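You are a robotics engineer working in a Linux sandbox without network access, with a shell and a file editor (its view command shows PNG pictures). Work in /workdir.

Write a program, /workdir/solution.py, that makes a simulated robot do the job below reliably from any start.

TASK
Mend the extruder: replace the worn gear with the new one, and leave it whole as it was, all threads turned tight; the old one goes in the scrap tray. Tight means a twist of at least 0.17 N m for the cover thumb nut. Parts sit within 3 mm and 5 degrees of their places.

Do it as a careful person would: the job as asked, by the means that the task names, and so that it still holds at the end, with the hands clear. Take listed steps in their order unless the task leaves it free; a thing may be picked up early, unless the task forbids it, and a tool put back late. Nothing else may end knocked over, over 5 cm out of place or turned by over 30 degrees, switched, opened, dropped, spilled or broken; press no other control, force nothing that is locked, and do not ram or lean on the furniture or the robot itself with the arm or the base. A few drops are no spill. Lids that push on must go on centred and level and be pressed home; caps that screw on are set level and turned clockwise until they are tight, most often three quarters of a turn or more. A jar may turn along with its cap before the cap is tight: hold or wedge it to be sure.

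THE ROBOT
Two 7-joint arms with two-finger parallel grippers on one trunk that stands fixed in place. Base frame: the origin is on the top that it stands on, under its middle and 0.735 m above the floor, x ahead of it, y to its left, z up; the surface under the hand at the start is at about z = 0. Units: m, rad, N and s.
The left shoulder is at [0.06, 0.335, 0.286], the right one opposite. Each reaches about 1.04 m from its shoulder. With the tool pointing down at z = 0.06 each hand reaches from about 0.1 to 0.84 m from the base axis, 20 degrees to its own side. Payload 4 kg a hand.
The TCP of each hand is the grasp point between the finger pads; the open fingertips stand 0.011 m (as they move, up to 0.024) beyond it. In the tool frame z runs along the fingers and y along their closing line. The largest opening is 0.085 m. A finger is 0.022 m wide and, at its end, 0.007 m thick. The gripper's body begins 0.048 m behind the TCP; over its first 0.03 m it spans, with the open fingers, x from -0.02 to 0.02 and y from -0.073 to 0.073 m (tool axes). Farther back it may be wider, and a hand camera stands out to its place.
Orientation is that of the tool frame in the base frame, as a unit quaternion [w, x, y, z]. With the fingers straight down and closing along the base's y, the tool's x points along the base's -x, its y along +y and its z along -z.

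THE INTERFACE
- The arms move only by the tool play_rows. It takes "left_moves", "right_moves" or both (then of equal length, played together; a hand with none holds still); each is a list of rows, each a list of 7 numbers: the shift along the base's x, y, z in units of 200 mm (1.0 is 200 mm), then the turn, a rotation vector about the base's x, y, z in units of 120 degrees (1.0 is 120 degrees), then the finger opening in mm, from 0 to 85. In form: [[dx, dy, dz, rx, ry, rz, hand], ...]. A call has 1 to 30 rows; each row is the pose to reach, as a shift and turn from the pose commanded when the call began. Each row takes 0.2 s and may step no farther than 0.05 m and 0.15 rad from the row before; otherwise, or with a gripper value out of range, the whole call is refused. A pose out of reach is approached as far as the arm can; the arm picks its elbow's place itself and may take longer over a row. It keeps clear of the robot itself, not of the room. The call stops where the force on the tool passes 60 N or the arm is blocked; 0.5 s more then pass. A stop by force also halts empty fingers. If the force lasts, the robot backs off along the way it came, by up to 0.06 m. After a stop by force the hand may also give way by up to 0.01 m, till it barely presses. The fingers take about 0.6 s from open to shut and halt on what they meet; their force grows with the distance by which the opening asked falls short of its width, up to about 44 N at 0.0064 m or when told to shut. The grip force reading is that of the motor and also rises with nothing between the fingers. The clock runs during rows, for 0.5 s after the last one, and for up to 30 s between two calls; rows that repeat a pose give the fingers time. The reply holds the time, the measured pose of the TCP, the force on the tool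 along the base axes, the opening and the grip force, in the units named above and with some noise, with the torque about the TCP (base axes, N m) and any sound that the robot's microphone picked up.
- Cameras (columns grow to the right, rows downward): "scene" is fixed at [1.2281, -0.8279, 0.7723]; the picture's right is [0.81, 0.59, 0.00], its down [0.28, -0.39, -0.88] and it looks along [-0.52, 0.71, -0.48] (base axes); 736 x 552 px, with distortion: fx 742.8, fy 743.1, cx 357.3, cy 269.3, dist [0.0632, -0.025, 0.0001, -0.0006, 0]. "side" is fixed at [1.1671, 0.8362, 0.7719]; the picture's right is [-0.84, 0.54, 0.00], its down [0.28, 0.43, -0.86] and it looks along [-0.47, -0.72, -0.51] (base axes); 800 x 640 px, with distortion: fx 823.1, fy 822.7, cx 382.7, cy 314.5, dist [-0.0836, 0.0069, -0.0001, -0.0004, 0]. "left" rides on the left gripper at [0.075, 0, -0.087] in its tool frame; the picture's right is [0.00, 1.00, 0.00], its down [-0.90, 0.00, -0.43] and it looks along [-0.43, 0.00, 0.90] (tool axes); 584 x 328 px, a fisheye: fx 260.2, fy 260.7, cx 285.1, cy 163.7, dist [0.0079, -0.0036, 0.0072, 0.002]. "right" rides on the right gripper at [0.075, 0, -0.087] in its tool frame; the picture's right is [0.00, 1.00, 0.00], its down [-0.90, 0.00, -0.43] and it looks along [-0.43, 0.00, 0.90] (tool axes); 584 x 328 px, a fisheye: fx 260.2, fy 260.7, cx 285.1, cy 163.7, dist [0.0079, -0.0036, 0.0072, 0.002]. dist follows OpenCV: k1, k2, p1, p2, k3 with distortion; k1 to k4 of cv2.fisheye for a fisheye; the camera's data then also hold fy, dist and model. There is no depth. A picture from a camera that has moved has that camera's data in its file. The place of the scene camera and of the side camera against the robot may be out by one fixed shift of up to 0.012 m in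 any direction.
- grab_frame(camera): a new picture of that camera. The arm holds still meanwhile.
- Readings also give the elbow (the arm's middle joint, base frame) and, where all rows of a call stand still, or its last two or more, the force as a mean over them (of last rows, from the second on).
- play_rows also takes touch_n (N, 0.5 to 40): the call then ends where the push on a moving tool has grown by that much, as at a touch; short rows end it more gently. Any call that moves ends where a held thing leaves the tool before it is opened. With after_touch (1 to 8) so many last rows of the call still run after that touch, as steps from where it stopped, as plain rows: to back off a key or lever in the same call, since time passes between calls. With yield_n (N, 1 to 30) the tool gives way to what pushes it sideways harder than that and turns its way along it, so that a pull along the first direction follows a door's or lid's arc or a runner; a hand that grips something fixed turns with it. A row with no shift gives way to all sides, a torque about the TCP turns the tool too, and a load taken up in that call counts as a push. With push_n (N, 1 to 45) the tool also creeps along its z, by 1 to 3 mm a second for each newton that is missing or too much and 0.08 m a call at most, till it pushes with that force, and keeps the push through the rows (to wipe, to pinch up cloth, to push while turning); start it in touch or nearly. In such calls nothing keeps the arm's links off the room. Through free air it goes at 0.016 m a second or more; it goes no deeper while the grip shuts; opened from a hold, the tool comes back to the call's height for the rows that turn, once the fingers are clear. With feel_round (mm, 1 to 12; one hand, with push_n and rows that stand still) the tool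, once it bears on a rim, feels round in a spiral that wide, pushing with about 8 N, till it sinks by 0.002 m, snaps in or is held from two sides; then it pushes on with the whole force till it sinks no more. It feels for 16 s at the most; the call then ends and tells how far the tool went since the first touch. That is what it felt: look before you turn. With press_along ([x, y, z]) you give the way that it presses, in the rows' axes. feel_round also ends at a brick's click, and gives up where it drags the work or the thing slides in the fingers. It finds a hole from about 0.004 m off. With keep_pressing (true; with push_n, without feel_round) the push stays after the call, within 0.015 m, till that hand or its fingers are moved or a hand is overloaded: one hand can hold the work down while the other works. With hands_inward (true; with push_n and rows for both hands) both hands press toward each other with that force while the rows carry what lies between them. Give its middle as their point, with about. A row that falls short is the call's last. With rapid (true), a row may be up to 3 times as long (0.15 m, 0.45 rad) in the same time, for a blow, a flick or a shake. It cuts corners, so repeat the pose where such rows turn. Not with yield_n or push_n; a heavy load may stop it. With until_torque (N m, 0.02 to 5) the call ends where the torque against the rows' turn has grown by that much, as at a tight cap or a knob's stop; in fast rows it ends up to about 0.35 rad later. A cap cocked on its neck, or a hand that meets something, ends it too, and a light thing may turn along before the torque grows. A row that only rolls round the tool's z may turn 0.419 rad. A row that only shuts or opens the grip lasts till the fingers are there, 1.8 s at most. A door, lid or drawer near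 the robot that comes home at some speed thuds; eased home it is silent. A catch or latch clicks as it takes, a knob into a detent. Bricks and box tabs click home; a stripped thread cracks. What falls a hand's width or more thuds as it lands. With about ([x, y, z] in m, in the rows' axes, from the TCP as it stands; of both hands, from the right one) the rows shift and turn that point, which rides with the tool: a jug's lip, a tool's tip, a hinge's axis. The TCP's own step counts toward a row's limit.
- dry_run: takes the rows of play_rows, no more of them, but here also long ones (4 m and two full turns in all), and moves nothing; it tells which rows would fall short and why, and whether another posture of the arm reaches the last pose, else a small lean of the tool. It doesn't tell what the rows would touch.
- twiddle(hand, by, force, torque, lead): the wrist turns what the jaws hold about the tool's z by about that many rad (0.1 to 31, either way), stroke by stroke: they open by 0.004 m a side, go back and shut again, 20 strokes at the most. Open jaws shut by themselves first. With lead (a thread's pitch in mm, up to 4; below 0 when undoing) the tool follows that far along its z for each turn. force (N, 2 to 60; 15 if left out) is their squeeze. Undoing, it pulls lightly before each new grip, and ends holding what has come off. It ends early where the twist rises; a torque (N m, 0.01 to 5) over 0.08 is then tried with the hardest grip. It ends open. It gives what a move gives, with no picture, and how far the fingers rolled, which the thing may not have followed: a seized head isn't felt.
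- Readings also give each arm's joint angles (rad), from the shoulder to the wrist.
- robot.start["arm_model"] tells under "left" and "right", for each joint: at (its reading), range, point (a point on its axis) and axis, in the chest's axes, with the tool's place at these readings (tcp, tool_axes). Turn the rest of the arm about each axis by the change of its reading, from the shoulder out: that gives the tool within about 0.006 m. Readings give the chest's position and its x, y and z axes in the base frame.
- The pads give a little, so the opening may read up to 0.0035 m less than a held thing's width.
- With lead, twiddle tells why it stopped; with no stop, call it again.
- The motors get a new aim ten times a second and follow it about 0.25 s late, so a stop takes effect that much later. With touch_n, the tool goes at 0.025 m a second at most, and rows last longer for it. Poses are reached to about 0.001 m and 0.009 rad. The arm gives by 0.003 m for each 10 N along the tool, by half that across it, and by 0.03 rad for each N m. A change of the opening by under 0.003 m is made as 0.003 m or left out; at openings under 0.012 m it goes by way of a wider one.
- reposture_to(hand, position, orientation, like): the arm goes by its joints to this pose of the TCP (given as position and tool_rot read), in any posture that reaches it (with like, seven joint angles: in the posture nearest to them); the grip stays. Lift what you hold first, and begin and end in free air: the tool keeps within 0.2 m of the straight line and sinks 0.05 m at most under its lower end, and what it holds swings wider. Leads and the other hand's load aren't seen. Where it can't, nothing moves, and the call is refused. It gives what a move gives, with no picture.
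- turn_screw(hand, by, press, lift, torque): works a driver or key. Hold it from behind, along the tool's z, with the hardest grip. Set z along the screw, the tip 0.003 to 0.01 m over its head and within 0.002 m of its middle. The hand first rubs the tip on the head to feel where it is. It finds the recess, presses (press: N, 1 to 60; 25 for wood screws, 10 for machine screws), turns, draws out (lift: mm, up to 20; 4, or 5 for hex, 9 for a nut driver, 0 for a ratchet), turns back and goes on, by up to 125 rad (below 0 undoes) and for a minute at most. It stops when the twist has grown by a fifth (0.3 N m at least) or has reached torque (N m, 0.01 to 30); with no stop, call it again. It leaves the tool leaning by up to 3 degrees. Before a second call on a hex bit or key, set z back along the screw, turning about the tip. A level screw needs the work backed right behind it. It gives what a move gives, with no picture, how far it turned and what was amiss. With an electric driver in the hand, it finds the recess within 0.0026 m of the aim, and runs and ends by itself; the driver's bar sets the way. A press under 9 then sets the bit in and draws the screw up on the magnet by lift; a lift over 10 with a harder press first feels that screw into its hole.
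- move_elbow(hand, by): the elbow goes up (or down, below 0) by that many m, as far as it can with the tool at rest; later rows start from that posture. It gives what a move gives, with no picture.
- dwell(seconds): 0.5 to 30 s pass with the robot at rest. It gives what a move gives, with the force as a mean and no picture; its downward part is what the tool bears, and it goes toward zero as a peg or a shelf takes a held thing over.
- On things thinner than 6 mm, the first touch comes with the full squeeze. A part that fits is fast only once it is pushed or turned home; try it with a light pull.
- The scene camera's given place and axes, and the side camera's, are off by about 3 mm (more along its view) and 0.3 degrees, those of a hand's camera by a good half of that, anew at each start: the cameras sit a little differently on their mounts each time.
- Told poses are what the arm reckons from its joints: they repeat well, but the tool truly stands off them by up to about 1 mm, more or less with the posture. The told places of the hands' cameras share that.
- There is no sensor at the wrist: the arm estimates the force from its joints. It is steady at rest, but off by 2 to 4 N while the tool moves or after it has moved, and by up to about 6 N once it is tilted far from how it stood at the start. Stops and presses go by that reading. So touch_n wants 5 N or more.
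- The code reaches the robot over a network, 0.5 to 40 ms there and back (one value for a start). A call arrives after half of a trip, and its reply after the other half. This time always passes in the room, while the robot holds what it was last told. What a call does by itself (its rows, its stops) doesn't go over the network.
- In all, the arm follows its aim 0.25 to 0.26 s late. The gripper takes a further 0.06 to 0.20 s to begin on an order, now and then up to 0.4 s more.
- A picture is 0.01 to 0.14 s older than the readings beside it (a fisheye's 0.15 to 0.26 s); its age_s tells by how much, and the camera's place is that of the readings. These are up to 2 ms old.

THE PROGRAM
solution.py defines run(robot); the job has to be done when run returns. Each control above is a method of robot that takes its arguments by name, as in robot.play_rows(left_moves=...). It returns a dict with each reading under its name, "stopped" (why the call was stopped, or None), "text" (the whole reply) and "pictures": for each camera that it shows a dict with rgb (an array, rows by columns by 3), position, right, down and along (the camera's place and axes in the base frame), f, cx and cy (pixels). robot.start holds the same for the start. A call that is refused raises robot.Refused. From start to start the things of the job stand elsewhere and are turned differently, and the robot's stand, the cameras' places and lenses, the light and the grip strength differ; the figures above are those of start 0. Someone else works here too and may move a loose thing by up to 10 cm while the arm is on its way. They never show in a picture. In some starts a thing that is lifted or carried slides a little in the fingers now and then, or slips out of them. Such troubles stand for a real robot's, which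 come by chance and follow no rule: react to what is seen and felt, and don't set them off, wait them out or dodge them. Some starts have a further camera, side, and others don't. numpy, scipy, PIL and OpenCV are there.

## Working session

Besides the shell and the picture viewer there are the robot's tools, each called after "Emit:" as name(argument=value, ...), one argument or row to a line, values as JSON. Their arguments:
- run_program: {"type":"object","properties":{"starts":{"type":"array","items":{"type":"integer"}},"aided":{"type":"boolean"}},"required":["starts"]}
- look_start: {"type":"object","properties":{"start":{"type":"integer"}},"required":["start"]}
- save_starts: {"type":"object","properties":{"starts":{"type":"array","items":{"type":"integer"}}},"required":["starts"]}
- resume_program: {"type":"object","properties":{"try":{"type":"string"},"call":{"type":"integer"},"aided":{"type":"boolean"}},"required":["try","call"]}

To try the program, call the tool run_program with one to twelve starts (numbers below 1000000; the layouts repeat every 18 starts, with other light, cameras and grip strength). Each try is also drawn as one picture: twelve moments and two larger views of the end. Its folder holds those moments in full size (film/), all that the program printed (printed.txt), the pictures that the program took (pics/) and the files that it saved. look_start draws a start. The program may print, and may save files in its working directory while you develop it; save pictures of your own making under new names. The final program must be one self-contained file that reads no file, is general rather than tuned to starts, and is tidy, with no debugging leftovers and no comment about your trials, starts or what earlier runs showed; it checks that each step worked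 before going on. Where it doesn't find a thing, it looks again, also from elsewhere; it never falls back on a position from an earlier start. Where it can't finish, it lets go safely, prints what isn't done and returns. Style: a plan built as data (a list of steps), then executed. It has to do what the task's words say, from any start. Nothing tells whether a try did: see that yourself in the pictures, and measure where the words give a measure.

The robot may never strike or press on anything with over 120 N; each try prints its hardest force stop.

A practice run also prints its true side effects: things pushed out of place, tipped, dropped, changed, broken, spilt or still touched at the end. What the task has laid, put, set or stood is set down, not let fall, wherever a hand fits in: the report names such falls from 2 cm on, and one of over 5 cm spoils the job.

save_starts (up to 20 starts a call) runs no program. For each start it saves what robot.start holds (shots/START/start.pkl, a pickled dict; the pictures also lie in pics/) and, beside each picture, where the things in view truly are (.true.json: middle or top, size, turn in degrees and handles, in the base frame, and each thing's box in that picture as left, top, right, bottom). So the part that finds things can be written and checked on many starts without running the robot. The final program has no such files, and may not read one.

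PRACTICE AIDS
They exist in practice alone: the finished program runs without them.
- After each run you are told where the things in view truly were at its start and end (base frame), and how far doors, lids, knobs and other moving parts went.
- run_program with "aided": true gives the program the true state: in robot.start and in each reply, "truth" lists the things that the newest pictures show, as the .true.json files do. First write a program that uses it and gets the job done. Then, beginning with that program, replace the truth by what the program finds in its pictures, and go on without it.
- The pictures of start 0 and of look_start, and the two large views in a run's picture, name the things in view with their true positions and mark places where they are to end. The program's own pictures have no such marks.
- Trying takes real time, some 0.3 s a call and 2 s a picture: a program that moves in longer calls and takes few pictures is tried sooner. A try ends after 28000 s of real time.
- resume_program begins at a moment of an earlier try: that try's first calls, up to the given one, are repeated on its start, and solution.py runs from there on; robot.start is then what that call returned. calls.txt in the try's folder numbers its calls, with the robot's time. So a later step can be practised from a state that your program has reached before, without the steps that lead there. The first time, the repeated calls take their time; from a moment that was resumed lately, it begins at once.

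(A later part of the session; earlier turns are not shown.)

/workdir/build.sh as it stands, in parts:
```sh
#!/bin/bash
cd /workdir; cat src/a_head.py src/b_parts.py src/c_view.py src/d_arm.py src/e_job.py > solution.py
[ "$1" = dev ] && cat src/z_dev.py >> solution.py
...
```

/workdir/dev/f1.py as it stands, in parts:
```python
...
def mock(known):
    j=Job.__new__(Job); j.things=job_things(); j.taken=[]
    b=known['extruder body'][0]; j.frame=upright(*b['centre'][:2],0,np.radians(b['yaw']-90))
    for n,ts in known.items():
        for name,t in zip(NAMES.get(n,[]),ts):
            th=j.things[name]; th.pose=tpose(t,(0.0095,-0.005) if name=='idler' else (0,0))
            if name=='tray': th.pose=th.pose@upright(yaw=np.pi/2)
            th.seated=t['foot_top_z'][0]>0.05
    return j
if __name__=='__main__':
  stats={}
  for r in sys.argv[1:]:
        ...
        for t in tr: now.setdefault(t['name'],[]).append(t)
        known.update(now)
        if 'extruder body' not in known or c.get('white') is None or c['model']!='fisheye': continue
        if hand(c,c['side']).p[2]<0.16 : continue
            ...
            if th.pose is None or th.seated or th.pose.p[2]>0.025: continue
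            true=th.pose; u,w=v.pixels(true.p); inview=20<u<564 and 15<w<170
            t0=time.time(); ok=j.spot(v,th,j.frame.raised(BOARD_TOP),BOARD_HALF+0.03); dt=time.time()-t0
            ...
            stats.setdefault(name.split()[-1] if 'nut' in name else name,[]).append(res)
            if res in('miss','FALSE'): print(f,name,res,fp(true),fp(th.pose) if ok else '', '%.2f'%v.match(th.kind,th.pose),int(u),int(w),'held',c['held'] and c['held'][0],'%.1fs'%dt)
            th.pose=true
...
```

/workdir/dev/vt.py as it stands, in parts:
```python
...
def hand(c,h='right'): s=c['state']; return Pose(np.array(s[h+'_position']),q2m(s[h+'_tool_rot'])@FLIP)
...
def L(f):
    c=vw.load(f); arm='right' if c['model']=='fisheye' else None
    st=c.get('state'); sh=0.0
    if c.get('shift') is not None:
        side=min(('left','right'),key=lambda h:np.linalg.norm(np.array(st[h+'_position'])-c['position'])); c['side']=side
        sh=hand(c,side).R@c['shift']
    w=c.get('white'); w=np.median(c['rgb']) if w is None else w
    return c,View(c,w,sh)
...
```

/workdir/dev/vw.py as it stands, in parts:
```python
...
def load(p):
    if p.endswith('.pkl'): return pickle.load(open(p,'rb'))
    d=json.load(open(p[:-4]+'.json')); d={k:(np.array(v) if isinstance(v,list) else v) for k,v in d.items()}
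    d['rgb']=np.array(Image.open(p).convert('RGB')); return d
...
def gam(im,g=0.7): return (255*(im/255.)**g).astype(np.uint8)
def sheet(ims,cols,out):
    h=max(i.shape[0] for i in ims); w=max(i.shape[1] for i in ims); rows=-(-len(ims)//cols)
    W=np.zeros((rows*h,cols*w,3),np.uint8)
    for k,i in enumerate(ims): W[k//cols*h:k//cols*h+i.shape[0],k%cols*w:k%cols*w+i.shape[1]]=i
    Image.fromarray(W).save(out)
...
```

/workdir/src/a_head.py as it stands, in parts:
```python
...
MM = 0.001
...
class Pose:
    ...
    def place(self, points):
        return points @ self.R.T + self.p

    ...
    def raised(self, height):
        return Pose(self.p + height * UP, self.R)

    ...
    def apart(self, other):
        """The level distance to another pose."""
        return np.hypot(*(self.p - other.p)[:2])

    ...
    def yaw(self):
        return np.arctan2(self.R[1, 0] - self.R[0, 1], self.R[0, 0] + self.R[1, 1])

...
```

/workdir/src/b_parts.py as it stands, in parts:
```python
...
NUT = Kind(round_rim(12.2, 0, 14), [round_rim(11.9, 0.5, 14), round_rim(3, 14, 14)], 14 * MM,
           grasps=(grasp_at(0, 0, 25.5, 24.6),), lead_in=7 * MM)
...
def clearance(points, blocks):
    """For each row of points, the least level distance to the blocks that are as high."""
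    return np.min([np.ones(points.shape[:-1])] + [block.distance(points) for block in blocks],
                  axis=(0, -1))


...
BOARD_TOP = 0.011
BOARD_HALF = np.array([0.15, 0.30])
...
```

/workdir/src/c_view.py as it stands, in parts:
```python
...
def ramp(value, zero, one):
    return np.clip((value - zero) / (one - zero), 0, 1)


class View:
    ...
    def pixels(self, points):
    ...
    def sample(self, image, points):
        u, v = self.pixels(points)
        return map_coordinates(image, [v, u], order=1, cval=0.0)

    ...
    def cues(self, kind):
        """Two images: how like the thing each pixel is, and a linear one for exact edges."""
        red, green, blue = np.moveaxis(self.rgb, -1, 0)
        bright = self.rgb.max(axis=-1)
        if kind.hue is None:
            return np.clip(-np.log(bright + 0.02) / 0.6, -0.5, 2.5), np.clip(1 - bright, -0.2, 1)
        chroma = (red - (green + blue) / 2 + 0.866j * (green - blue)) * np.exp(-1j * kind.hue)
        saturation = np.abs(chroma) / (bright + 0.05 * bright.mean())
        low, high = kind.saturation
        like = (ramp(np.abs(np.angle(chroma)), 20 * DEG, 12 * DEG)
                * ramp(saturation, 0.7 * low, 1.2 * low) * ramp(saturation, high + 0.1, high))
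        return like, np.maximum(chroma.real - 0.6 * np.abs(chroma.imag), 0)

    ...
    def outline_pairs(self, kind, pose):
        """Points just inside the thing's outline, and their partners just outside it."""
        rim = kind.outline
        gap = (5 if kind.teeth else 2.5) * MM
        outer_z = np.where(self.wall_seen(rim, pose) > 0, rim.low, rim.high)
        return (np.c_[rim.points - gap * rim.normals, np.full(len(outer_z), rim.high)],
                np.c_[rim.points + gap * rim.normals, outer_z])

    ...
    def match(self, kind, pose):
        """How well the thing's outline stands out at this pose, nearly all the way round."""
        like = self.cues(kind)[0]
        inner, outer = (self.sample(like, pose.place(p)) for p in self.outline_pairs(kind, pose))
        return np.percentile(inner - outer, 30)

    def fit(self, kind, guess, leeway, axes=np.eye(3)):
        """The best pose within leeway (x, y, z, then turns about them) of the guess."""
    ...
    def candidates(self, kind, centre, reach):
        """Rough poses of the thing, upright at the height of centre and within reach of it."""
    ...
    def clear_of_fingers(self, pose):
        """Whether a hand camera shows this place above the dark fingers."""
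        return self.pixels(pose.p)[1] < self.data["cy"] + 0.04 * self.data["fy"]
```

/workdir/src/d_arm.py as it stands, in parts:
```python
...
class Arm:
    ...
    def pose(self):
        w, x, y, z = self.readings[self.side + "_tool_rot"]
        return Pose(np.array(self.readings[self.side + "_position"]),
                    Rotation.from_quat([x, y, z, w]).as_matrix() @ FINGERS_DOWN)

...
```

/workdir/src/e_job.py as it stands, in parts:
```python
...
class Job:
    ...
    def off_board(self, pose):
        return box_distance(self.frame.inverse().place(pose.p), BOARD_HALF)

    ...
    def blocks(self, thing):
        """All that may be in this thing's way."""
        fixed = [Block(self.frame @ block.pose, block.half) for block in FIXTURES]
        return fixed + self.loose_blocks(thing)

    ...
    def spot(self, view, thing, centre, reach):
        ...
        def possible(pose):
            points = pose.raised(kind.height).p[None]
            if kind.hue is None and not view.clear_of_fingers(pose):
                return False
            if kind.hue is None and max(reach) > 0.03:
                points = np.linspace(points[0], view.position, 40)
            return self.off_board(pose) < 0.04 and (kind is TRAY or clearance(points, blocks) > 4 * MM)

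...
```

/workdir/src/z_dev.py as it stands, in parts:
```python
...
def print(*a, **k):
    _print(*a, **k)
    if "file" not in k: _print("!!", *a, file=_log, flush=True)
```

View /workdir/v/a.png

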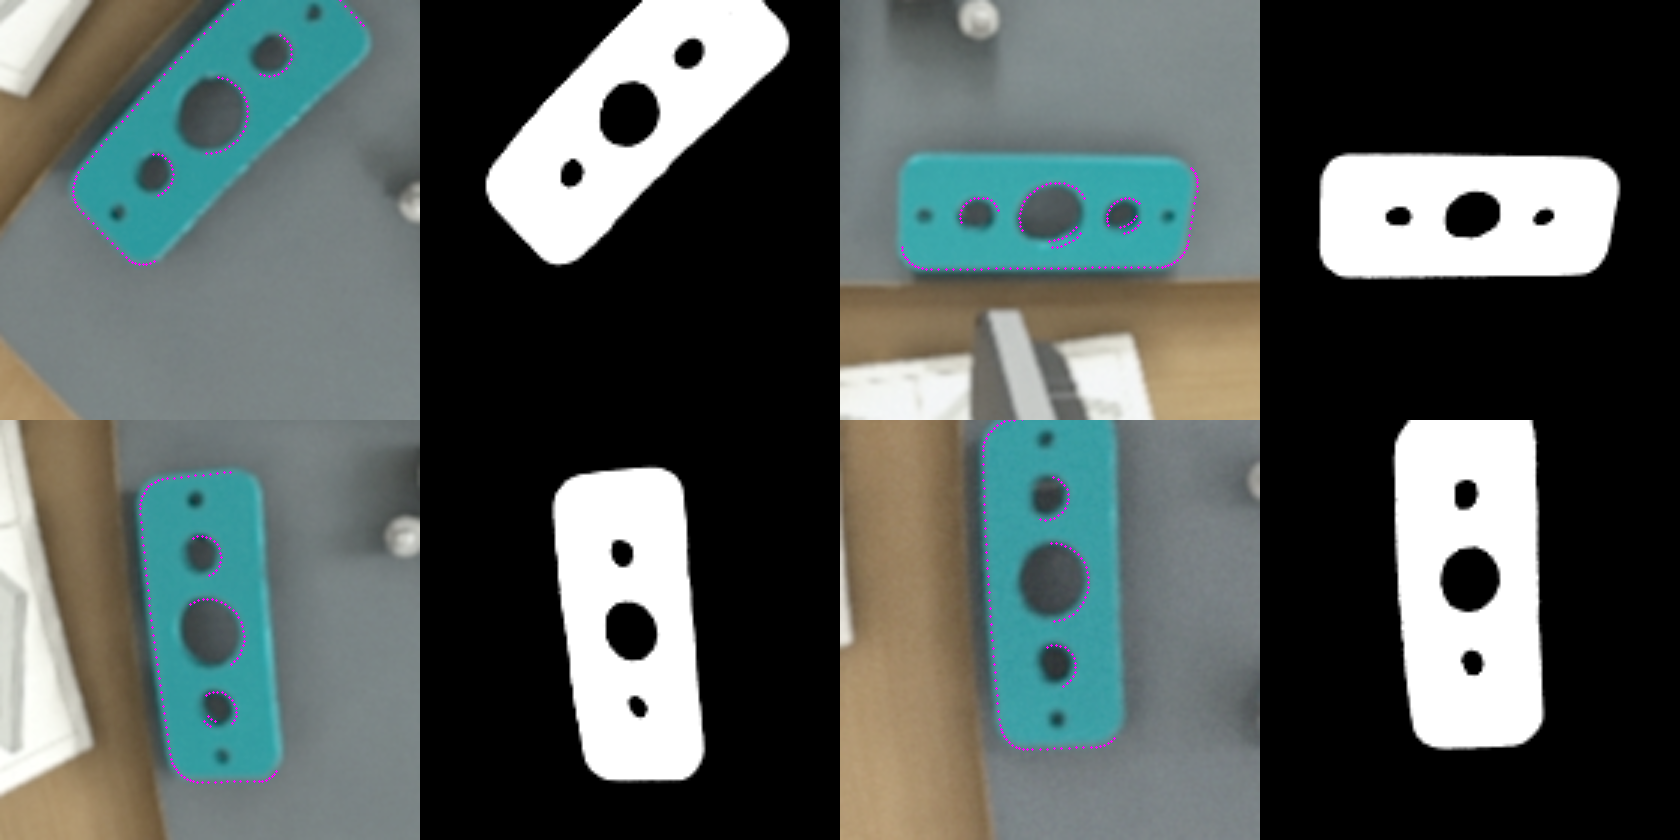

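```bash
cd /workdir; python3 - <<'E'
p='src/c_view.py'; s=open(p).read()
s=s.replace('''        gap = (5 if kind.teeth else 2.5) * MM
        outer_z''','''        gap = (5 if kind.teeth else 2.5) * MM
        blur = 4 * np.linalg.norm(pose.p - self.position) / self.data["f"]
        outer_z''').replace("np.c_[rim.points + gap * rim.normals, outer_z])","np.c_[rim.points + max(gap, blur) * rim.normals, outer_z])")
open(p,'w').write(s)
p='src/e_job.py'; s=open(p).read()
s=s.replace('''            points = pose.raised(kind.height).p[None]
            if kind.hue is None and not view.clear_of_fingers(pose):
                return False
            if kind.hue is None and max(reach) > 0.03:
                points = np.linspace(points[0], view.position, 40)
''','''            points = pose.p[None]
            if kind.hue is None and not view.clear_of_fingers(pose):
                return False
            if kind.hue is None and max(reach) > 0.03:
                points = np.linspace(pose.p, view.position, 60)
''')
open(p,'w').write(s)
p='dev/f1.py'; s=open(p).read()
s=s.replace("""        known.update(now)
""","""        if len(now.get('cover thumb nut',[]))==1 and 'cover thumb nut' in known:
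            o=known['cover thumb nut']; t=now['cover thumb nut'][0]
            o=sorted(o,key=lambda x:np.linalg.norm(np.subtract(x['centre'],t['centre']))); now['cover thumb nut']=[t]+o[1:]
        known.update(now)
""").replace("inview=20<u<564 and 15<w<170","inview=60<u<524 and 30<w<165")
s=s.replace("            if res in('miss','FALSE'):","            if res=='hit': hits.setdefault(th.kind.height,[]).append(v.match(th.kind,th.pose))\n            if res in('miss','FALSE'):").replace("stats={}","stats={}; hits={}")
s+="  for n,l in hits.items(): print(n,np.percentile(l,[0,10,50]))\n"
open(p,'w').write(s)
E
cat > dev/f1.sh <<'E'
cd /workdir
(python3 dev/f1.py runs/011_start5 runs/011_start13 runs/010_start4 > /tmp/a.txt 2>&1 &  python3 dev/f1.py runs/011_start{6,8,12,1,3,7,9,11,14} > /tmp/b.txt 2>&1; wait); cat /tmp/a.txt /tmp/b.txt | cut -c1-200 | sed 's/tx-\?0.0 ty-\?0.0//g; s/runs.01._//; s/\.[0-9][0-9] / /g; s/| *yaw[-0-9.]*//g' | tail -${1:-70}
E
bash dev/f1.sh 100
```

```text
start13/p093.pkl first nut FALSE (615 -200 11 ) (517 86 15 ) 0 112 169 held None 0.1s
start13/p093.pkl second nut FALSE (675 -201 11 ) (517 86 15 ) 0 125 202 held None 0.1s
start13/p093.pkl bearing miss (561 -173 11 )  0 112 133 held None 0.1s
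start13/p094.pkl second nut FALSE (675 -201 11 ) (515 -118 11 ) 0 334 158 held None 0.1s
start13/p094.pkl bearing FALSE (561 -173 11 ) (655 216 11 ) 0 303 70 held None 0.1s
start13/p101.pkl first nut FALSE (615 -200 11 ) (515 -130 11 ) 0 311 113 held None 0.1s
start13/p101.pkl second nut FALSE (675 -201 11 ) (515 -130 11 ) 0 345 145 held None 0.1s
start13/p102.pkl bearing miss (561 -173 11 )  -0 429 118 held None 0.1s
start13/p107.pkl bearing miss (561 -173 11 )  0 272 131 held None 0.1s
start13/p108.pkl bearing miss (561 -173 11 )  0 120 158 held None 0.1s
start13/p109.pkl second nut FALSE (675 -201 11 ) (516 -125 11 ) 0 340 153 held None 0.2s
start13/p109.pkl bearing FALSE (561 -173 11 ) (653 -202 11 ) 0 300 68 held None 0.1s
start13/p110.pkl second nut FALSE (675 -201 11 ) (491 141 15 ) 0 331 -25 held None 0.1s
start13/p119.pkl cover FALSE (462 -228 20 ) (459 -236 13 | tx-1.4 ty0.0 yaw-0.3) 1 66 101 held None 0.5s
start13/p119.pkl bearing miss (561 -173 11 )  0 118 150 held None 0.1s
start13/p120.pkl second nut FALSE (675 -201 11 ) (514 -127 11 ) 0 339 154 held None 0.1s
start13/p120.pkl bearing FALSE (561 -173 11 ) (653 -200 11 ) 0 301 68 held None 0.1s
start4/p015.pkl first nut FALSE (615 -198 11 ) (675 119 15 ) 0 315 -192 held worn gear 0.1s
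start4/p015.pkl second nut FALSE (675 -199 11 ) (675 119 15 ) 0 261 -193 held worn gear 0.1s
start4/p015.pkl bearing FALSE (550 -280 11 ) (675 119 15 ) 0 368 -231 held worn gear 0.1s
start4/p016.pkl first nut FALSE (615 -198 11 ) (676 119 15 ) 0 314 -187 held worn gear 0.1s
start4/p016.pkl second nut FALSE (675 -199 11 ) (676 119 15 ) 0 259 -188 held worn gear 0.2s
start4/p016.pkl bearing FALSE (550 -280 11 ) (676 120 15 ) 0 368 -226 held worn gear 0.1s
start4/p018.pkl first nut FALSE (615 -198 11 ) (676 120 15 ) 0 301 -203 held None 0.2s
start4/p018.pkl second nut FALSE (675 -199 11 ) (676 120 15 ) 0 243 -201 held None 0.1s
start4/p018.pkl bearing FALSE (550 -280 11 ) (676 121 15 ) 0 356 -247 held None 0.1s
start4/p025.pkl first nut FALSE (615 -198 11 ) (606 -198 11 ) 0 289 142 held None 0.1s
start4/p026.pkl first nut FALSE (615 -198 11 ) (606 -200 11 ) 0 255 113 held None 0.2s
start4/p026.pkl second nut FALSE (675 -199 11 ) (589 173 11 ) 0 268 159 held None 0.1s
nut {'hit': 65, 'FALSE': 69, 'none': 62, 'miss': 4}
cover {'hit': 57, 'none': 39, 'FALSE': 2}
bearing {'hit': 24, 'FALSE': 39, 'none': 24, 'miss': 11}
new gear {'hit': 18, 'none': 3}
tray {'hit': 49, 'none': 61, 'miss': 1}
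idler {'hit': 3, 'none': 9}
worn gear {'hit': 49, 'FALSE': 3, 'none': 41}
0.006 [1. 1. 1.]
0.025 [0 0 1.  ]
0.024 [0 1.   1.  ]
0.014 [0 0 0.86]
0.009000000000000001 [0 0 0.79]
0.011 [1. 1. 1.]
start6/p023.pkl first nut FALSE (565 -149 11 ) (627 169 15 ) 0 317 -188 held worn gear 0.1s
start6/p023.pkl second nut FALSE (624 -150 11 ) (627 169 15 ) 0 263 -189 held worn gear 0.1s
start6/p023.pkl bearing FALSE (500 -229 11 ) (627 171 15 ) 0 370 -225 held worn gear 0.1s
start6/p026.pkl bearing FALSE (500 -229 11 ) (627 172 15 ) 0 361 -246 held None 0.1s
start8/p008.pkl tray miss (645 105 11 )  0 354 34 held None 0.2s
start12/p019.pkl first nut FALSE (566 -297 11 ) (624 14 15 ) 0 265 305 held worn gear 0.1s
start12/p019.pkl second nut FALSE (625 -299 11 ) (624 14 15 ) 0 298 306 held worn gear 0.1s
start12/p019.pkl bearing FALSE (500 -379 11 ) (625 88 15 ) 0 235 325 held worn gear 0.1s
start12/p022.pkl first nut FALSE (566 -297 11 ) (540 92 11 ) 0 267 315 held None 0.1s
start12/p022.pkl second nut FALSE (625 -299 11 ) (540 92 11 ) 0 301 315 held None 0.2s
start12/p028.pkl worn gear FALSE (596 57 15 ) (358 -65 0 ) 0 361 -113 held None 0.2s
start1/p022.pkl first nut FALSE (616 -199 11 ) (674 190 15 ) 0 316 -191 held worn gear 0.1s
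start1/p022.pkl second nut FALSE (675 -199 11 ) (674 190 15 ) 0 262 -192 held worn gear 0.1s
start1/p037.pkl cover FALSE (463 -228 20 ) (458 -237 11 | tx-2.4 ty0.1 yaw-0.7) 0 203 254 held None 0.5s
start1/p037.pkl bearing FALSE (550 -280 11 ) (514 -9 11 ) 0 271 277 held None 0.1s
start1/p055.pkl worn gear FALSE (645 154 15 ) (413 34 0 ) 0 366 -107 held None 0.2s
start3/p018.pkl first nut FALSE (566 -150 11 ) (481 120 15 ) 0 354 290 held worn gear 0.1s
start3/p018.pkl second nut FALSE (630 -161 11 ) (481 120 15 ) 0 387 290 held worn gear 0.1s
start3/p018.pkl bearing FALSE (501 -231 11 ) (481 119 15 ) 0 312 317 held worn gear 0.1s
start3/p021.pkl first nut FALSE (566 -150 11 ) (483 119 15 ) 0 330 305 held None 0.1s
start3/p021.pkl second nut FALSE (630 -161 11 ) (483 119 15 ) 0 363 308 held None 0.1s
start3/p021.pkl bearing FALSE (501 -231 11 ) (484 118 15 ) 0 284 326 held None 0.1s
start3/p032.pkl first nut FALSE (566 -150 11 ) (390 105 11 ) 0 320 234 held None 0.1s
start3/p032.pkl second nut FALSE (630 -161 11 ) (390 105 11 ) 0 369 238 held None 0.1s
start3/p032.pkl cover FALSE (412 -178 20 ) (409 -187 11 | tx-2.2 ty0.1 yaw-1.5) 0 199 253 held None 0.5s
start3/p032.pkl worn gear FALSE (446 158 15 ) (362 107 0 ) 0 197 -49 held None 0.2s
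start9/p019.pkl first nut FALSE (614 -200 11 ) (562 79 15 ) 0 322 298 held worn gear 0.1s
start9/p019.pkl second nut FALSE (674 -200 11 ) (562 79 15 ) 0 356 296 held worn gear 0.1s
start9/p019.pkl bearing FALSE (549 -279 11 ) (563 78 15 ) 0 284 321 held worn gear 0.1s
start9/p022.pkl first nut FALSE (614 -200 11 ) (566 81 15 ) 0 137 261 held None 0.1s
start9/p022.pkl second nut FALSE (674 -200 11 ) (566 81 15 ) 0 163 284 held None 0.1s
start9/p022.pkl cover FALSE (461 -227 20 ) (459 -236 14 | tx-1.4 ty0.0 yaw-0.3) 1 60 197 held None 0.6s
start9/p022.pkl bearing FALSE (549 -279 11 ) (567 80 15 ) 0 87 246 held None 0.1s
start11/p019.pkl first nut FALSE (616 -200 11 ) (550 65 15 ) 0 330 294 held worn gear 0.1s
start11/p019.pkl second nut FALSE (676 -200 11 ) (550 65 15 ) 0 364 291 held worn gear 0.1s
start11/p019.pkl bearing FALSE (551 -280 11 ) (551 65 15 ) 0 291 319 held worn gear 0.1s
start11/p022.pkl first nut FALSE (616 -200 11 ) (551 66 15 ) 0 421 268 held None 0.2s
start11/p022.pkl second nut FALSE (676 -200 11 ) (551 66 15 ) 0 454 252 held None 0.1s
start11/p022.pkl bearing FALSE (551 -280 11 ) (551 65 15 ) 0 392 307 held None 0.2s
start11/p033.pkl cover FALSE (463 -228 20 ) (459 -237 12 | tx-2.3 ty0.1 yaw-1.1) 0 202 252 held None 0.6s
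start14/p021.pkl first nut FALSE (565 -151 11 ) (623 241 15 ) 0 324 -184 held worn gear 0.1s
start14/p021.pkl second nut FALSE (624 -150 11 ) (623 241 15 ) 0 269 -185 held worn gear 0.1s
start14/p022.pkl first nut FALSE (565 -151 11 ) (623 241 15 ) 0 315 -186 held worn gear 0.1s
start14/p022.pkl second nut FALSE (624 -150 11 ) (623 241 15 ) 0 261 -186 held worn gear 0.1s
start14/p031.pkl idler FALSE (584 -227 11 ) (602 -229 11 ) 0 309 264 held None 0.4s
start14/p036.pkl cover FALSE (412 -178 20 ) (409 -187 11 | tx-2.6 ty0.1 yaw-1.1) 0 201 251 held None 0.6s
nut {'none': 72, 'hit': 12, 'FALSE': 26}
cover {'none': 35, 'hit': 6, 'FALSE': 5}
bearing {'none': 31, 'hit': 5, 'FALSE': 10}
new gear {'none': 23, 'hit': 11}
tray {'miss': 1, 'none': 41, 'hit': 28}
idler {'none': 31, 'FALSE': 1}
worn gear {'none': 33, 'hit': 9, 'FALSE': 3}
0.014 [0 0 0.73]
0.006 [1. 1. 1.]
0.009000000000000001 [0 0 0.82]
0.025 [0 0 1.  ]
0.024 [0.9 1.  1. ]
```

```bash
cd /workdir; cat > dev/f2.py <<'E'
exec(open('/workdir/dev/f1.py').read().split("if __name__")[0])
out=[]
for r in sys.argv[2:]:
    known={}; seen=set()
    for f in sorted(glob.glob(r+'/p*.pkl')):
        c,v=L(f); tr=c['state'].get('truth',[]); now={}
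        for t in tr: now.setdefault(t['name'],[]).append(t)
        if len(now.get('cover thumb nut',[]))==1 and 'cover thumb nut' in known:
            o=known['cover thumb nut']; t=now['cover thumb nut'][0]
            o=sorted(o,key=lambda x:np.linalg.norm(np.subtract(x['centre'],t['centre']))); now['cover thumb nut']=[t]+o[1:]
        known.update(now)
        if 'extruder body' not in known or c.get('white') is None or c['model']!='fisheye' or c['held']: continue
        h=hand(c,c['side']); key=(*np.round(h.p*100),round(h.yaw*5),len([1 for ts in known.values() for t in ts if t.get('foot_top_z',[1])[0]<.03]))
        if key in seen: continue
        seen.add(key)
        j=mock(known)
        for name in ('first nut','second nut','bearing'):
            th=j.things[name]
            if th.pose is None or th.seated: continue
            kind=th.kind; blocks=j.blocks(th)
            def possible(p): return v.clear_of_fingers(p) and j.off_board(p)<.04 and clearance(np.linspace(p.p,v.position,60),blocks)>4*MM
            for p in islice(filter(possible,v.candidates(kind,j.frame.raised(BOARD_TOP),BOARD_HALF+.03)),4):
                q=v.fit(kind,p,[5*MM,5*MM,0,0,0,0]); m=v.match(kind,q)
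                if m<.2: continue
                a,b=v.outline_pairs(kind,q)
                A=np.stack([v.sample(v.rgb[...,i],q.place(a)) for i in range(3)],1); B=np.stack([v.sample(v.rgb[...,i],q.place(b)) for i in range(3)],1)
                out.append(dict(f=f,name=name,true=q.apart(th.pose)<.006 or (q.apart(th.pose)<.012 and m>.55),m=m,A=A,B=B,p=q.p,dist=np.linalg.norm(q.p-v.position),uv=v.pixels(q.p),off=j.off_board(q),R=q.R,hz=h.p[2],poss=possible(q)))
pickle.dump(out,open(sys.argv[1],'wb'))
E
python3 dev/f2.py /tmp/o1.pkl runs/011_start{5,13,1,3} runs/010_start{0,2,4} & python3 dev/f2.py /tmp/o2.pkl runs/011_start{6,8,12,7,9,11,14}; wait
python3 - <<'E'
import pickle,numpy as np
np.set_printoptions(precision=2,suppress=True,linewidth=200)
o=pickle.load(open('/tmp/o1.pkl','rb'))+pickle.load(open('/tmp/o2.pkl','rb'))
for d in o:
    A,B=d['A'],d['B']; a=np.median(A,0); 
    d['br']=np.median(A.max(1)); d['sat']=(a.max()-a.min())/(a.max()+.02); d['out']=np.percentile(B.max(1),30); 
    d['osat']=np.percentile((B.max(1)-B.min(1))/(B.max(1)+.02),70)
    c=np.log((B.max(1)+.02)/(A.max(1)+.02))/.6; d['m10']=np.percentile(c,10)
for kind in ('nut','bearing'):
  for T in (True,False):
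    l=[d for d in o if d['true']==T and kind in d['name'] and d['poss']]
    print(kind,T,len(l))
    for k in ('m','m10','br','sat','out','osat','dist'): print('   ',k,np.percentile([d[k] for d in l],[0,5,25,50,75,95,100]))
E
```

```text
nut True 192
    m [0.23 0.46 0.65 0.82 1.03 1.38 1.54]
    m10 [-0.78 -0.39 -0.03  0.18  0.43  0.74  1.  ]
    br [0.16 0.23 0.4  0.45 0.49 0.63 0.75]
    sat [0.01 0.06 0.09 0.1  0.11 0.13 0.14]
    out [0.45 0.6  0.68 0.77 0.89 1.05 1.22]
    osat [0.01 0.01 0.02 0.02 0.03 0.04 0.58]
    dist [0.15 0.15 0.17 0.18 0.3  0.35 0.43]
nut False 406
    m [0.2  0.21 0.27 0.36 0.61 2.5  2.5 ]
    m10 [-6.09 -5.48 -0.87 -0.03  0.13  0.45  0.61]
    br [0.   0.01 0.38 0.48 0.57 0.71 0.85]
    sat [0.01 0.01 0.04 0.12 0.61 0.86 0.88]
    out [0.   0.   0.48 0.62 0.75 0.9  1.08]
    osat [0.   0.02 0.06 0.36 0.72 0.81 0.85]
    dist [0.16 0.17 0.18 0.25 0.29 0.35 0.49]
bearing True 55
    m [0.55 0.62 0.78 0.89 1.   1.14 1.2 ]
    m10 [-0.35 -0.05  0.12  0.31  0.68  0.93  0.99]
    br [0.3  0.38 0.41 0.43 0.47 0.52 0.6 ]
    sat [0.02 0.05 0.07 0.08 0.08 0.1  0.11]
    out [0.5  0.59 0.68 0.77 0.84 0.94 1.02]
    osat [0.01 0.01 0.02 0.02 0.02 0.03 0.06]
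    dist [0.17 0.17 0.18 0.19 0.3  0.32 0.38]
bearing False 163
    m [0.2  0.21 0.26 0.35 0.52 2.43 2.5 ]
    m10 [-6.02 -5.24 -0.55 -0.01  0.11  0.28  0.58]
    br [0.   0.01 0.39 0.5  0.61 0.72 0.9 ]
    sat [0.01 0.01 0.05 0.13 0.58 0.84 0.87]
    out [0.   0.   0.46 0.6  0.75 0.89 1.05]
    osat [0.   0.02 0.05 0.31 0.75 0.82 0.85]
    dist [0.15 0.18 0.19 0.27 0.31 0.5  0.56]
```

```bash
cd /workdir; python3 - <<'E'
import pickle,numpy as np
np.set_printoptions(precision=2,suppress=True,linewidth=200)
o=pickle.load(open('/tmp/o1.pkl','rb'))+pickle.load(open('/tmp/o2.pkl','rb'))
for d in o:
    A,B=d['A'],d['B']; a=np.median(A,0); 
    d['br']=np.median(A.max(1)); d['sat']=(a.max()-a.min())/(a.max()+.02); d['out']=np.percentile(B.max(1),30); 
    d['osat']=np.percentile((B.max(1)-B.min(1))/(B.max(1)+.02),70)
    c=np.log((B.max(1)+.02)/(A.max(1)+.02))/.6; d['m10']=np.percentile(c,10)
seen=set()
for d in sorted(o,key=lambda d:-d['m']):
    k=(d['f'],d['name'][-3:],*np.round(d['p'][:2]*50))
    if k in seen: continue
    seen.add(k)
    if d['poss'] and ((not d['true'] and d['sat']<.22 and d['br']>.08 and d['m']>.33) or (d['true'] and d['m']<.5)):
        print(d['f'][9:-4],d['name'][-3:],int(d['true']),(d['p'][:2]*1000).round(),np.array([d[k] for k in('m','m10','br','sat','out','osat','dist')]),np.array(d['uv']).round(),'%.0f'%(d['off']*1000))
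E
```

```text
start3/p013 nut 0 [ 700. -148.] [ 1.28 -5.14  0.39  0.15  0.32  0.23  0.33] [567. 137.] 29
start13/p024 nut 0 [ 650. -199.] [1.11 0.44 0.36 0.06 0.9  0.07 0.25] [505. 131.] -70
start0/p014 nut 0 [ 652. -195.] [1.02 0.51 0.5  0.08 1.08 0.1  0.25] [509. 130.] -66
start5/p015 nut 0 [ 655. -256.] [0.99 0.32 0.46 0.03 0.61 0.03 0.34] [201. 147.] -65
start5/p015 ing 0 [ 657. -254.] [0.94 0.28 0.48 0.01 0.6  0.04 0.34] [200. 149.] -63
start2/p019 nut 0 [590. 285.] [ 0.93 -0.1   0.37  0.06  0.76  0.54  0.27] [339. 136.] -45
start2/p019 ing 0 [588. 287.] [ 0.93 -0.01  0.4   0.11  0.77  0.46  0.27] [340. 138.] -43
start11/p013 nut 0 [ 652. -194.] [0.9  0.51 0.41 0.02 0.98 0.06 0.25] [516. 124.] -68
start5/p017 nut 0 [ 655. -254.] [0.87 0.18 0.48 0.02 0.56 0.02 0.32] [212. 109.] -65
start1/p013 nut 0 [ 651. -192.] [0.86 0.53 0.37 0.07 0.97 0.09 0.25] [512. 127.] -70
start5/p073 nut 0 [ 655. -257.] [0.85 0.33 0.47 0.01 0.6  0.03 0.18] [225. 153.] -65
start14/p012 nut 0 [ 602. -144.] [0.83 0.48 0.47 0.01 0.89 0.09 0.25] [512. 124.] -70
start7/p013 nut 0 [ 649. -198.] [0.81 0.47 0.4  0.05 0.8  0.09 0.25] [509. 130.] -71
start8/p018 nut 0 [ 653. -241.] [0.79 0.5  0.48 0.02 0.88 0.09 0.25] [513. 125.] -68
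start6/p014 nut 0 [ 603. -143.] [0.78 0.52 0.38 0.04 0.76 0.08 0.25] [515. 126.] -66
start5/p017 ing 0 [ 656. -252.] [0.78 0.17 0.51 0.02 0.56 0.02 0.32] [212. 111.] -64
start13/p056 nut 0 [ 650. -204.] [0.77 0.61 0.41 0.04 0.74 0.08 0.21] [122. 149.] -70
start1/p013 nut 0 [ 592. -194.] [0.75 0.42 0.48 0.04 0.68 0.03 0.21] [461. 125.] -129
start5/p015 nut 0 [ 596. -257.] [0.73 0.29 0.47 0.03 0.65 0.02 0.32] [247. 147.] -124
start1/p015 nut 0 [ 651. -199.] [0.65 0.24 0.59 0.06 0.83 0.03 0.19] [437.  56.] -70
start9/p016 ing 0 [ 655. -204.] [0.64 0.45 0.57 0.02 0.85 0.03 0.19] [441.  62.] -65
start1/p015 ing 0 [ 654. -199.] [0.62 0.24 0.62 0.03 0.89 0.03 0.19] [441.  56.] -67
start2/p010 ing 0 [ 655. -106.] [0.62 0.58 0.6  0.02 0.89 0.03 0.19] [442.  57.] -65
start4/p026 nut 0 [590. 173.] [ 0.62 -0.01  0.66  0.1   1.    0.17  0.43] [512.  48.] -57
start3/p015 ing 0 [ 610. -165.] [0.62 0.57 0.54 0.04 0.82 0.05 0.19] [447.  76.] -61
start13/p074 nut 0 [ 517. -125.] [ 0.61 -5.21  0.37  0.03  0.24  0.08  0.3 ] [303.  12.] -97
start4/p026 ing 0 [590. 178.] [ 0.61 -0.01  0.67  0.1   1.04  0.21  0.44] [514.  47.] -52
start13/p056 nut 0 [ 591. -205.] [0.61 0.49 0.42 0.07 0.62 0.06 0.18] [185. 125.] -129
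start13/p026 nut 0 [ 651. -204.] [0.61 0.4  0.54 0.09 0.82 0.06 0.19] [435.  61.] -69
start13/p092 ing 0 [ 653. -200.] [0.58 0.19 0.56 0.01 0.65 0.03 0.34] [299. 170.] -67
start13/p024 nut 0 [ 515. -133.] [ 0.57 -4.26  0.28  0.04  0.4   0.05  0.17] [370.  21.] -95
start11/p015 nut 0 [ 668. -200.] [ 0.54 -0.17  0.26  0.04  0.82  0.06  0.19] [461.  54.] -52
start0/p015 nut 0 [ 653. -200.] [0.54 0.1  0.64 0.02 0.85 0.03 0.19] [440.  57.] -65
start13/p053 ing 0 [ 653. -202.] [0.54 0.16 0.68 0.04 0.77 0.04 0.33] [321. 151.] -67
start14/p014 nut 0 [ 617. -151.] [0.54 0.05 0.29 0.02 0.94 0.03 0.2 ] [456.  54.] -56
start5/p015 ing 0 [ 597. -255.] [0.54 0.31 0.49 0.02 0.65 0.02 0.32] [246. 148.] -123
start6/p016 nut 0 [ 616. -150.] [ 0.54 -0.05  0.22  0.01  0.71  0.05  0.19] [459.  57.] -53
start4/p018 ing 0 [588. 190.] [ 0.54 -0.03  0.51  0.06  0.78  0.26  0.27] [344. 136.] -40
start1/p013 nut 0 [ 516. -132.] [ 0.54 -4.91  0.41  0.05  0.46  0.06  0.17] [374.  22.] -95
start5/p040 nut 0 [585.  72.] [ 0.53 -4.75  0.33  0.08  0.29  0.12  0.17] [404.  22.] -108
start4/p018 nut 0 [590. 188.] [ 0.53 -0.05  0.51  0.06  0.77  0.36  0.27] [342. 135.] -42
start0/p015 ing 0 [ 656. -201.] [0.52 0.18 0.67 0.02 0.86 0.02 0.19] [443.  58.] -62
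start2/p023 ing 0 [590. 260.] [ 0.51 -5.03  0.39  0.11  0.35  0.31  0.19] [421.  19.] -70
start9/p016 nut 0 [ 601. -202.] [ 0.51 -0.3   0.49  0.04  0.63  0.04  0.17] [367.  50.] -119
start12/p015 ing 0 [ 606. -303.] [0.5  0.45 0.59 0.01 0.82 0.05 0.19] [444.  58.] -63
start5/p018 ing 0 [ 649. -253.] [ 0.5  -4.73  0.55  0.04  0.49  0.02  0.31] [222.  11.] -71
start13/p026 ing 0 [ 654. -205.] [0.5  0.37 0.56 0.09 0.82 0.06 0.19] [439.  62.] -66
start0/p014 nut 0 [ 606. -194.] [ 0.5  -0.11  0.28  0.12  0.99  0.03  0.22] [472. 125.] -112
start13/p061 ing 0 [ 654. -203.] [0.49 0.15 0.76 0.06 0.84 0.04 0.32] [286. 146.] -66
start3/p013 nut 0 [ 616. -158.] [ 0.49 -0.43  0.16  0.03  0.79  0.03  0.26] [519. 143.] -55
start3/p021 nut 0 [390. 177.] [0.49 0.04 0.47 0.14 0.69 0.53 0.25] [226.  77.] -19
start13/p082 ing 0 [ 653. -201.] [0.49 0.12 0.58 0.01 0.67 0.03 0.32] [329. 142.] -67
start0/p013 nut 1 [ 616. -197.] [0.48 0.23 0.56 0.13 0.73 0.02 0.19] [199. 161.] -102
start13/p074 ing 0 [ 654. -201.] [0.48 0.15 0.64 0.06 0.72 0.04 0.32] [330. 140.] -66
start2/p012 nut 0 [586. 244.] [ 0.48 -5.08  0.41  0.06  0.39  0.11  0.19] [404.  20.] -86
start13/p092 nut 1 [ 614. -200.] [0.48 0.18 0.45 0.1  0.65 0.02 0.32] [281. 146.] -106
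start5/p015 ing 0 [ 549. -271.] [0.48 0.22 0.46 0.05 0.58 0.06 0.31] [285. 136.] -129
start4/p011 nut 0 [ 666. -200.] [ 0.47 -0.11  0.23  0.02  0.89  0.09  0.2 ] [460.  54.] -53
start13/p026 nut 0 [ 596. -201.] [0.47 0.08 0.57 0.04 0.71 0.08 0.17] [360.  46.] -124
start12/p015 nut 0 [ 617. -299.] [ 0.47 -0.03  0.22  0.04  0.73  0.07  0.2 ] [456.  55.] -52
start6/p056 nut 1 [ 625. -150.] [ 0.47 -0.13  0.49  0.1   0.67  0.02  0.18] [372. 165.] -45
start8/p020 nut 0 [ 668. -248.] [0.46 0.01 0.26 0.05 0.83 0.03 0.2 ] [458.  57.] -53
start14/p026 ing 0 [540. 173.] [ 0.46 -5.59  0.59  0.15  0.56  0.6   0.22] [471.  17.] -108
start13/p053 nut 1 [ 614. -200.] [0.46 0.11 0.55 0.1  0.77 0.02 0.31] [310. 123.] -106
start13/p024 nut 0 [ 662. -199.] [ 0.46 -0.3   0.21  0.01  0.84  0.07  0.26] [514. 132.] -58
start13/p082 ing 0 [ 514. -128.] [ 0.46 -5.21  0.4   0.02  0.26  0.04  0.3 ] [306.  12.] -94
start13/p074 ing 0 [ 516. -128.] [ 0.46 -5.24  0.4   0.01  0.29  0.05  0.3 ] [300.  12.] -96
start4/p025 nut 0 [ 652. -201.] [0.45 0.21 0.69 0.16 0.89 0.37 0.31] [321. 145.] -67
start9/p016 nut 0 [ 666. -200.] [ 0.45 -0.16  0.19  0.02  0.71  0.08  0.19] [455.  58.] -54
start12/p023 nut 1 [ 566. -298.] [ 0.44 -0.18  0.64  0.12  0.83  0.03  0.21] [454.  99.] -103
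start7/p015 nut 0 [ 651. -202.] [ 0.44 -0.05  0.5   0.04  0.61  0.02  0.19] [440.  56.] -69
start2/p012 ing 0 [590. 245.] [ 0.43 -5.04  0.44  0.16  0.46  0.46  0.19] [410.  20.] -85
start7/p015 ing 0 [ 594. -204.] [0.43 0.11 0.51 0.03 0.55 0.02 0.17] [361.  47.] -126
start5/p018 nut 0 [ 648. -252.] [ 0.42 -4.72  0.55  0.04  0.5   0.02  0.31] [221.  12.] -72
start5/p020 nut 1 [ 617. -251.] [ 0.42 -0.33  0.39  0.11  0.5   0.03  0.15] [228.  40.] -103
start14/p012 nut 0 [ 614. -148.] [ 0.42 -0.17  0.23  0.05  0.85  0.02  0.26] [519. 129.] -58
start0/p023 ing 0 [623. -88.] [0.42 0.15 0.51 0.04 0.73 0.09 0.18] [232. 147.] -97
start12/p016 nut 1 [ 626. -298.] [ 0.41 -0.05  0.65  0.1   0.83  0.03  0.32] [393.  32.] -43
start4/p011 ing 0 [ 654. -204.] [0.41 0.36 0.72 0.04 0.99 0.05 0.19] [447.  57.] -65
start0/p024 ing 0 [624. -93.] [0.41 0.15 0.52 0.14 0.73 0.09 0.18] [258. 123.] -96
start7/p015 ing 0 [ 654. -202.] [ 0.41 -0.03  0.51  0.03  0.61  0.02  0.19] [443.  57.] -66
start13/p082 nut 0 [ 515. -128.] [ 0.4  -5.22  0.38  0.01  0.26  0.05  0.3 ] [307.  12.] -95
start5/p061 ing 0 [590. 137.] [0.39 0.01 0.45 0.11 0.6  0.39 0.34] [139.  66.] -43
start1/p015 nut 0 [ 592. -201.] [0.39 0.17 0.63 0.05 0.75 0.03 0.16] [352.  50.] -129
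start5/p040 ing 0 [752.  29.] [0.39 0.03 0.6  0.17 0.66 0.21 0.28] [527. 153.] 32
start1/p015 ing 0 [ 593. -201.] [0.38 0.15 0.65 0.04 0.75 0.02 0.16] [354.  50.] -128
start4/p026 nut 1 [ 674. -200.] [ 0.38 -0.15  0.75  0.06  0.98  0.02  0.32] [268. 159.] -45
start0/p014 nut 0 [ 515. -132.] [ 0.38 -5.6   0.64  0.03  0.72  0.03  0.17] [371.  21.] -96
start2/p020 nut 0 [583. 245.] [ 0.38 -0.02  0.28  0.09  0.35  0.17  0.19] [188. 150.] -85
start0/p023 nut 0 [624. -85.] [0.38 0.15 0.48 0.02 0.71 0.08 0.18] [233. 142.] -95
start7/p015 nut 0 [ 592. -204.] [0.37 0.12 0.51 0.03 0.55 0.02 0.17] [358.  48.] -128
start5/p062 ing 0 [588. 142.] [ 0.37 -0.01  0.45  0.09  0.6   0.4   0.32] [187.  82.] -38
start12/p023 nut 1 [ 626. -300.] [ 0.37 -0.24  0.7   0.12  0.86  0.03  0.24] [504.  67.] -43
start4/p026 ing 0 [590. 135.] [0.37 0.06 0.62 0.09 0.75 0.31 0.41] [494.  49.] -95
start3/p021 nut 0 [397. 118.] [ 0.36 -0.13  0.51  0.09  0.73  0.51  0.26] [229. 136.] -26
start7/p013 nut 0 [ 517. -134.] [ 0.36 -4.4   0.47  0.05  0.52  0.04  0.17] [377.  21.] -97
start9/p022 nut 0 [502. 172.] [ 0.36 -0.06  0.4   0.13  0.49  0.33  0.25] [319.  50.] -58
start5/p062 nut 0 [590. 140.] [ 0.36 -0.04  0.46  0.14  0.59  0.53  0.32] [189.  80.] -40
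start1/p020 nut 0 [513.  66.] [0.35 0.16 0.56 0.05 0.71 0.03 0.18] [325. 151.] -92
start9/p014 nut 0 [ 516. -133.] [ 0.35 -4.49  0.36  0.02  0.45  0.05  0.17] [373.  22.] -96
start5/p061 nut 0 [592. 135.] [0.35 0.05 0.46 0.17 0.57 0.58 0.34] [140.  65.] -45
start11/p015 ing 0 [ 657. -203.] [0.35 0.26 0.61 0.04 0.84 0.05 0.19] [448.  57.] -63
start5/p020 ing 0 [ 654. -253.] [0.35 0.03 0.58 0.04 0.58 0.04 0.15] [295.  44.] -66
start0/p015 ing 0 [ 594. -200.] [0.35 0.11 0.71 0.01 0.76 0.02 0.16] [357.  46.] -124
start1/p037 ing 0 [515.  -9.] [ 0.34 -0.12  0.46  0.04  0.62  0.08  0.25] [225.  75.] -94
start5/p040 ing 0 [588.  74.] [ 0.34 -4.82  0.33  0.08  0.25  0.12  0.18] [408.  21.] -106
start12/p022 nut 0 [540.  93.] [ 0.34 -0.03  0.59  0.07  0.81  0.15  0.25] [225.  68.] -37
start3/p021 ing 0 [388. 175.] [0.34 0.04 0.46 0.18 0.7  0.57 0.25] [224.  79.] -17
start5/p064 nut 0 [ 532. -280.] [0.34 0.24 0.71 0.01 0.9  0.03 0.17] [311. 159.] -112
start13/p050 ing 0 [ 515. -120.] [ 0.33 -4.87  0.36  0.05  0.32  0.06  0.31] [234.  12.] -95
start7/p011 nut 1 [ 615. -201.] [0.33 0.18 0.45 0.11 0.55 0.02 0.19] [203. 163.] -105
start12/p015 nut 1 [ 566. -298.] [ 0.25 -0.62  0.56  0.12  0.61  0.04  0.17] [391.  42.] -103
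start14/p014 nut 1 [ 567. -152.] [ 0.24 -0.36  0.67  0.1   0.81  0.02  0.17] [392.  45.] -106
start6/p016 nut 1 [ 565. -149.] [ 0.23 -0.44  0.53  0.1   0.58  0.02  0.17] [394.  45.] -104
```

```bash
cd /workdir; python3 - <<'E'
import pickle,numpy as np
np.set_printoptions(precision=3,suppress=True,linewidth=200)
o=pickle.load(open('/tmp/o1.pkl','rb'))+pickle.load(open('/tmp/o2.pkl','rb'))
o=[d for d in o if d['poss'] and (d['m']>.33)]
for d in o:
    A,B=d['A'],d['B']; a=A.mean(0); b=np.median(B,0)
    d['w']=np.log((a[0]+.01)/(a[2]+.01)); d['wo']=np.log((b[0]+.01)/(b[2]+.01)); d['dw']=d['w']-d['wo']; d['br']=a.max()
    d['g']=np.log((a[1]+.01)/np.sqrt((a[0]+.01)*(a[2]+.01))); d['black']=(B.max(1)<.05).mean()
for kind in ('nut','bearing'):
  for T in (True,False):
    l=[d for d in o if d['true']==T and kind in d['name'] and d['black']==0 and d['br']>.08 and d['w']<.3]
    print(kind,T,len(l))
    for k in ('m','w','wo','dw','g'): print('   ',k,np.percentile([d[k] for d in l],[0,5,25,50,75,95,100]))
seen=set()
for d in sorted(o,key=lambda d:-d['m']):
    if not d['true'] and d['black']==0 and d['br']>.08 and d['w']<.25 and d['dw']>.04 and d['f'] not in seen:
        seen.add(d['f']); print(d['f'][9:-4],d['name'][-3:],(d['p'][:2]*1000).round(),np.array([d[k] for k in('m','w','dw','br')]).round(2))
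E
```

```text
nut True 189
    m [0.332 0.489 0.658 0.821 1.043 1.386 1.538]
    w [0.029 0.076 0.098 0.11  0.122 0.142 0.192]
    wo [-0.029 -0.02  -0.011 -0.005  0.003  0.028  0.526]
    dw [-0.403  0.064  0.097  0.116  0.13   0.146  0.16 ]
    g [-0.059 -0.036 -0.025 -0.02  -0.017 -0.011 -0.002]
nut False 88
    m [0.336 0.353 0.411 0.534 0.778 0.987 1.11 ]
    w [0.001 0.013 0.024 0.048 0.097 0.184 0.242]
    wo [-0.023 -0.009  0.01   0.03   0.17   0.427  0.505]
    dw [-0.321 -0.279 -0.084  0.01   0.033  0.078  0.122]
    g [-0.091 -0.051 -0.017 -0.003  0.009  0.015  0.019]
bearing True 55
    m [0.552 0.621 0.784 0.887 1.005 1.141 1.198]
    w [0.037 0.058 0.071 0.077 0.091 0.108 0.112]
    wo [-0.034 -0.014 -0.006 -0.001  0.004  0.01   0.016]
    dw [0.027 0.059 0.072 0.08  0.094 0.11  0.114]
    g [-0.044 -0.041 -0.031 -0.027 -0.024 -0.007  0.014]
bearing False 34
    m [0.337 0.345 0.389 0.483 0.569 0.83  0.936]
    w [0.006 0.009 0.023 0.036 0.108 0.205 0.288]
    wo [-0.007 -0.003  0.008  0.023  0.148  0.447  0.622]
    dw [-0.428 -0.334 -0.031  0.012  0.025  0.045  0.063]
    g [-0.047 -0.035 -0.003  0.002  0.009  0.018  0.055]
start1/p013 nut [ 651. -192.] [0.86 0.06 0.05 0.38]
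start5/p073 nut [ 655. -257.] [0.85 0.02 0.05 0.4 ]
start11/p015 nut [ 668. -200.] [0.54 0.11 0.09 0.51]
start6/p016 nut [ 616. -150.] [0.54 0.08 0.05 0.39]
start0/p014 nut [ 606. -194.] [0.5  0.12 0.09 0.52]
start4/p011 nut [ 666. -200.] [0.47 0.12 0.1  0.52]
start12/p015 nut [ 617. -299.] [0.47 0.08 0.05 0.41]
start8/p020 nut [ 668. -248.] [0.46 0.11 0.07 0.45]
start13/p024 nut [ 662. -199.] [0.46 0.07 0.05 0.59]
start9/p016 nut [ 666. -200.] [0.45 0.09 0.08 0.45]
start14/p012 nut [ 614. -148.] [0.42 0.1  0.08 0.59]
start5/p040 ing [752.  29.] [0.39 0.23 0.06 0.63]
```

```bash
cd /workdir; python3 - <<'E'
p='src/c_view.py'; s=open(p).read()
s=s.replace('''        if kind.hue is None:
            return np.clip(-np.log(bright + 0.02) / 0.6, -0.5, 2.5), np.clip(1 - bright, -0.2, 1)
''','''        if kind.hue is None:    # unlike a shadow, a dark part is less blue than the board
            warmth = cv2.GaussianBlur(np.log((red + 0.02) / (blue + 0.02)), (0, 0), 1.2)
            like = ramp(bright, 1.0, 0.6) * ramp(warmth, 0.02, 0.07) * ramp(warmth, 0.3, 0.2)
            return like, np.clip(1 - bright, -0.2, 1)
''')
open(p,'w').write(s)
E
cat > dev/f3.py <<'E'
import pickle,numpy as np
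np.set_printoptions(precision=2,suppress=True,linewidth=200)
o=pickle.load(open('/tmp/o1.pkl','rb'))+pickle.load(open('/tmp/o2.pkl','rb'))
o=[d for d in o if d['poss']]
for kind in ('nut','bearing'):
  for T in (True,False):
    l=[d for d in o if d['true']==T and kind in d['name']]
    print(kind,T,len(l),sum(d['m']>.33 for d in l),np.percentile([d['m'] for d in l] or [0],[0,5,25,50,75,95,100]))
seen=set()
for d in sorted(o,key=lambda d:-d['m']):
    if not d['true'] and d['m']>.33 and d['f'] not in seen and len(seen)<14:
        seen.add(d['f']); print(d['f'][9:-4],d['name'][-3:],(d['p'][:2]*1000).round(),round(d['m'],2),np.array(d['uv']).round())
E
cat > dev/f2.sh <<'E'
cd /workdir; python3 dev/f2.py /tmp/o1.pkl runs/011_start{5,13,1,3} runs/010_start{0,2,4} & python3 dev/f2.py /tmp/o2.pkl runs/011_start{6,8,12,7,9,11,14}; wait; python3 dev/f3.py
E
bash dev/f2.sh; python3 - <<'E'
exec(open('/workdir/dev/vt.py').read())
ims=[]
for f in ['011_start13/p109','011_start5/p015','011_start12/p023','010_start4/p026','011_start6/p016','011_start13/p026']:
    c,v=L('/workdir/runs/'+f+'.pkl'); like=v.cues(NUT)[0]
    ims+=[vw.gam(c['rgb'][:200,100:540]),np.dstack([(like[:200,100:540]*255).astype(np.uint8)]*3)]
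vw.sheet(ims,4,'/workdir/v/a.png')
E
```

```text
nut True 198 195 [0.25 0.51 0.86 0.99 1.   1.   1.  ]
nut False 75 22 [0.2  0.21 0.22 0.27 0.33 0.46 0.51]
bearing True 62 62 [0.39 0.71 0.82 0.9  1.   1.   1.  ]
bearing False 32 5 [0.2  0.21 0.22 0.24 0.28 0.36 0.43]
start0/p017 nut [587. 167.] 0.51 [361.  20.]
start4/p013 nut [586. 143.] 0.48 [379.  21.]
start2/p012 nut [586. 244.] 0.46 [404.  20.]
start4/p026 ing [590. 125.] 0.43 [489.  49.]
start13/p049 nut [443. 143.] 0.39 [176.  49.]
start13/p107 nut [ 438. -100.] 0.37 [249.  12.]
start6/p021 nut [535. 197.] 0.34 [404.  20.]
start5/p040 nut [585.  72.] 0.34 [404.  22.]
start14/p026 ing [540. 172.] 0.34 [471.  17.]
start6/p035 nut [537. 212.] 0.33 [360.  21.]
start6/p034 nut [536. 226.] 0.33 [380.  21.]
```

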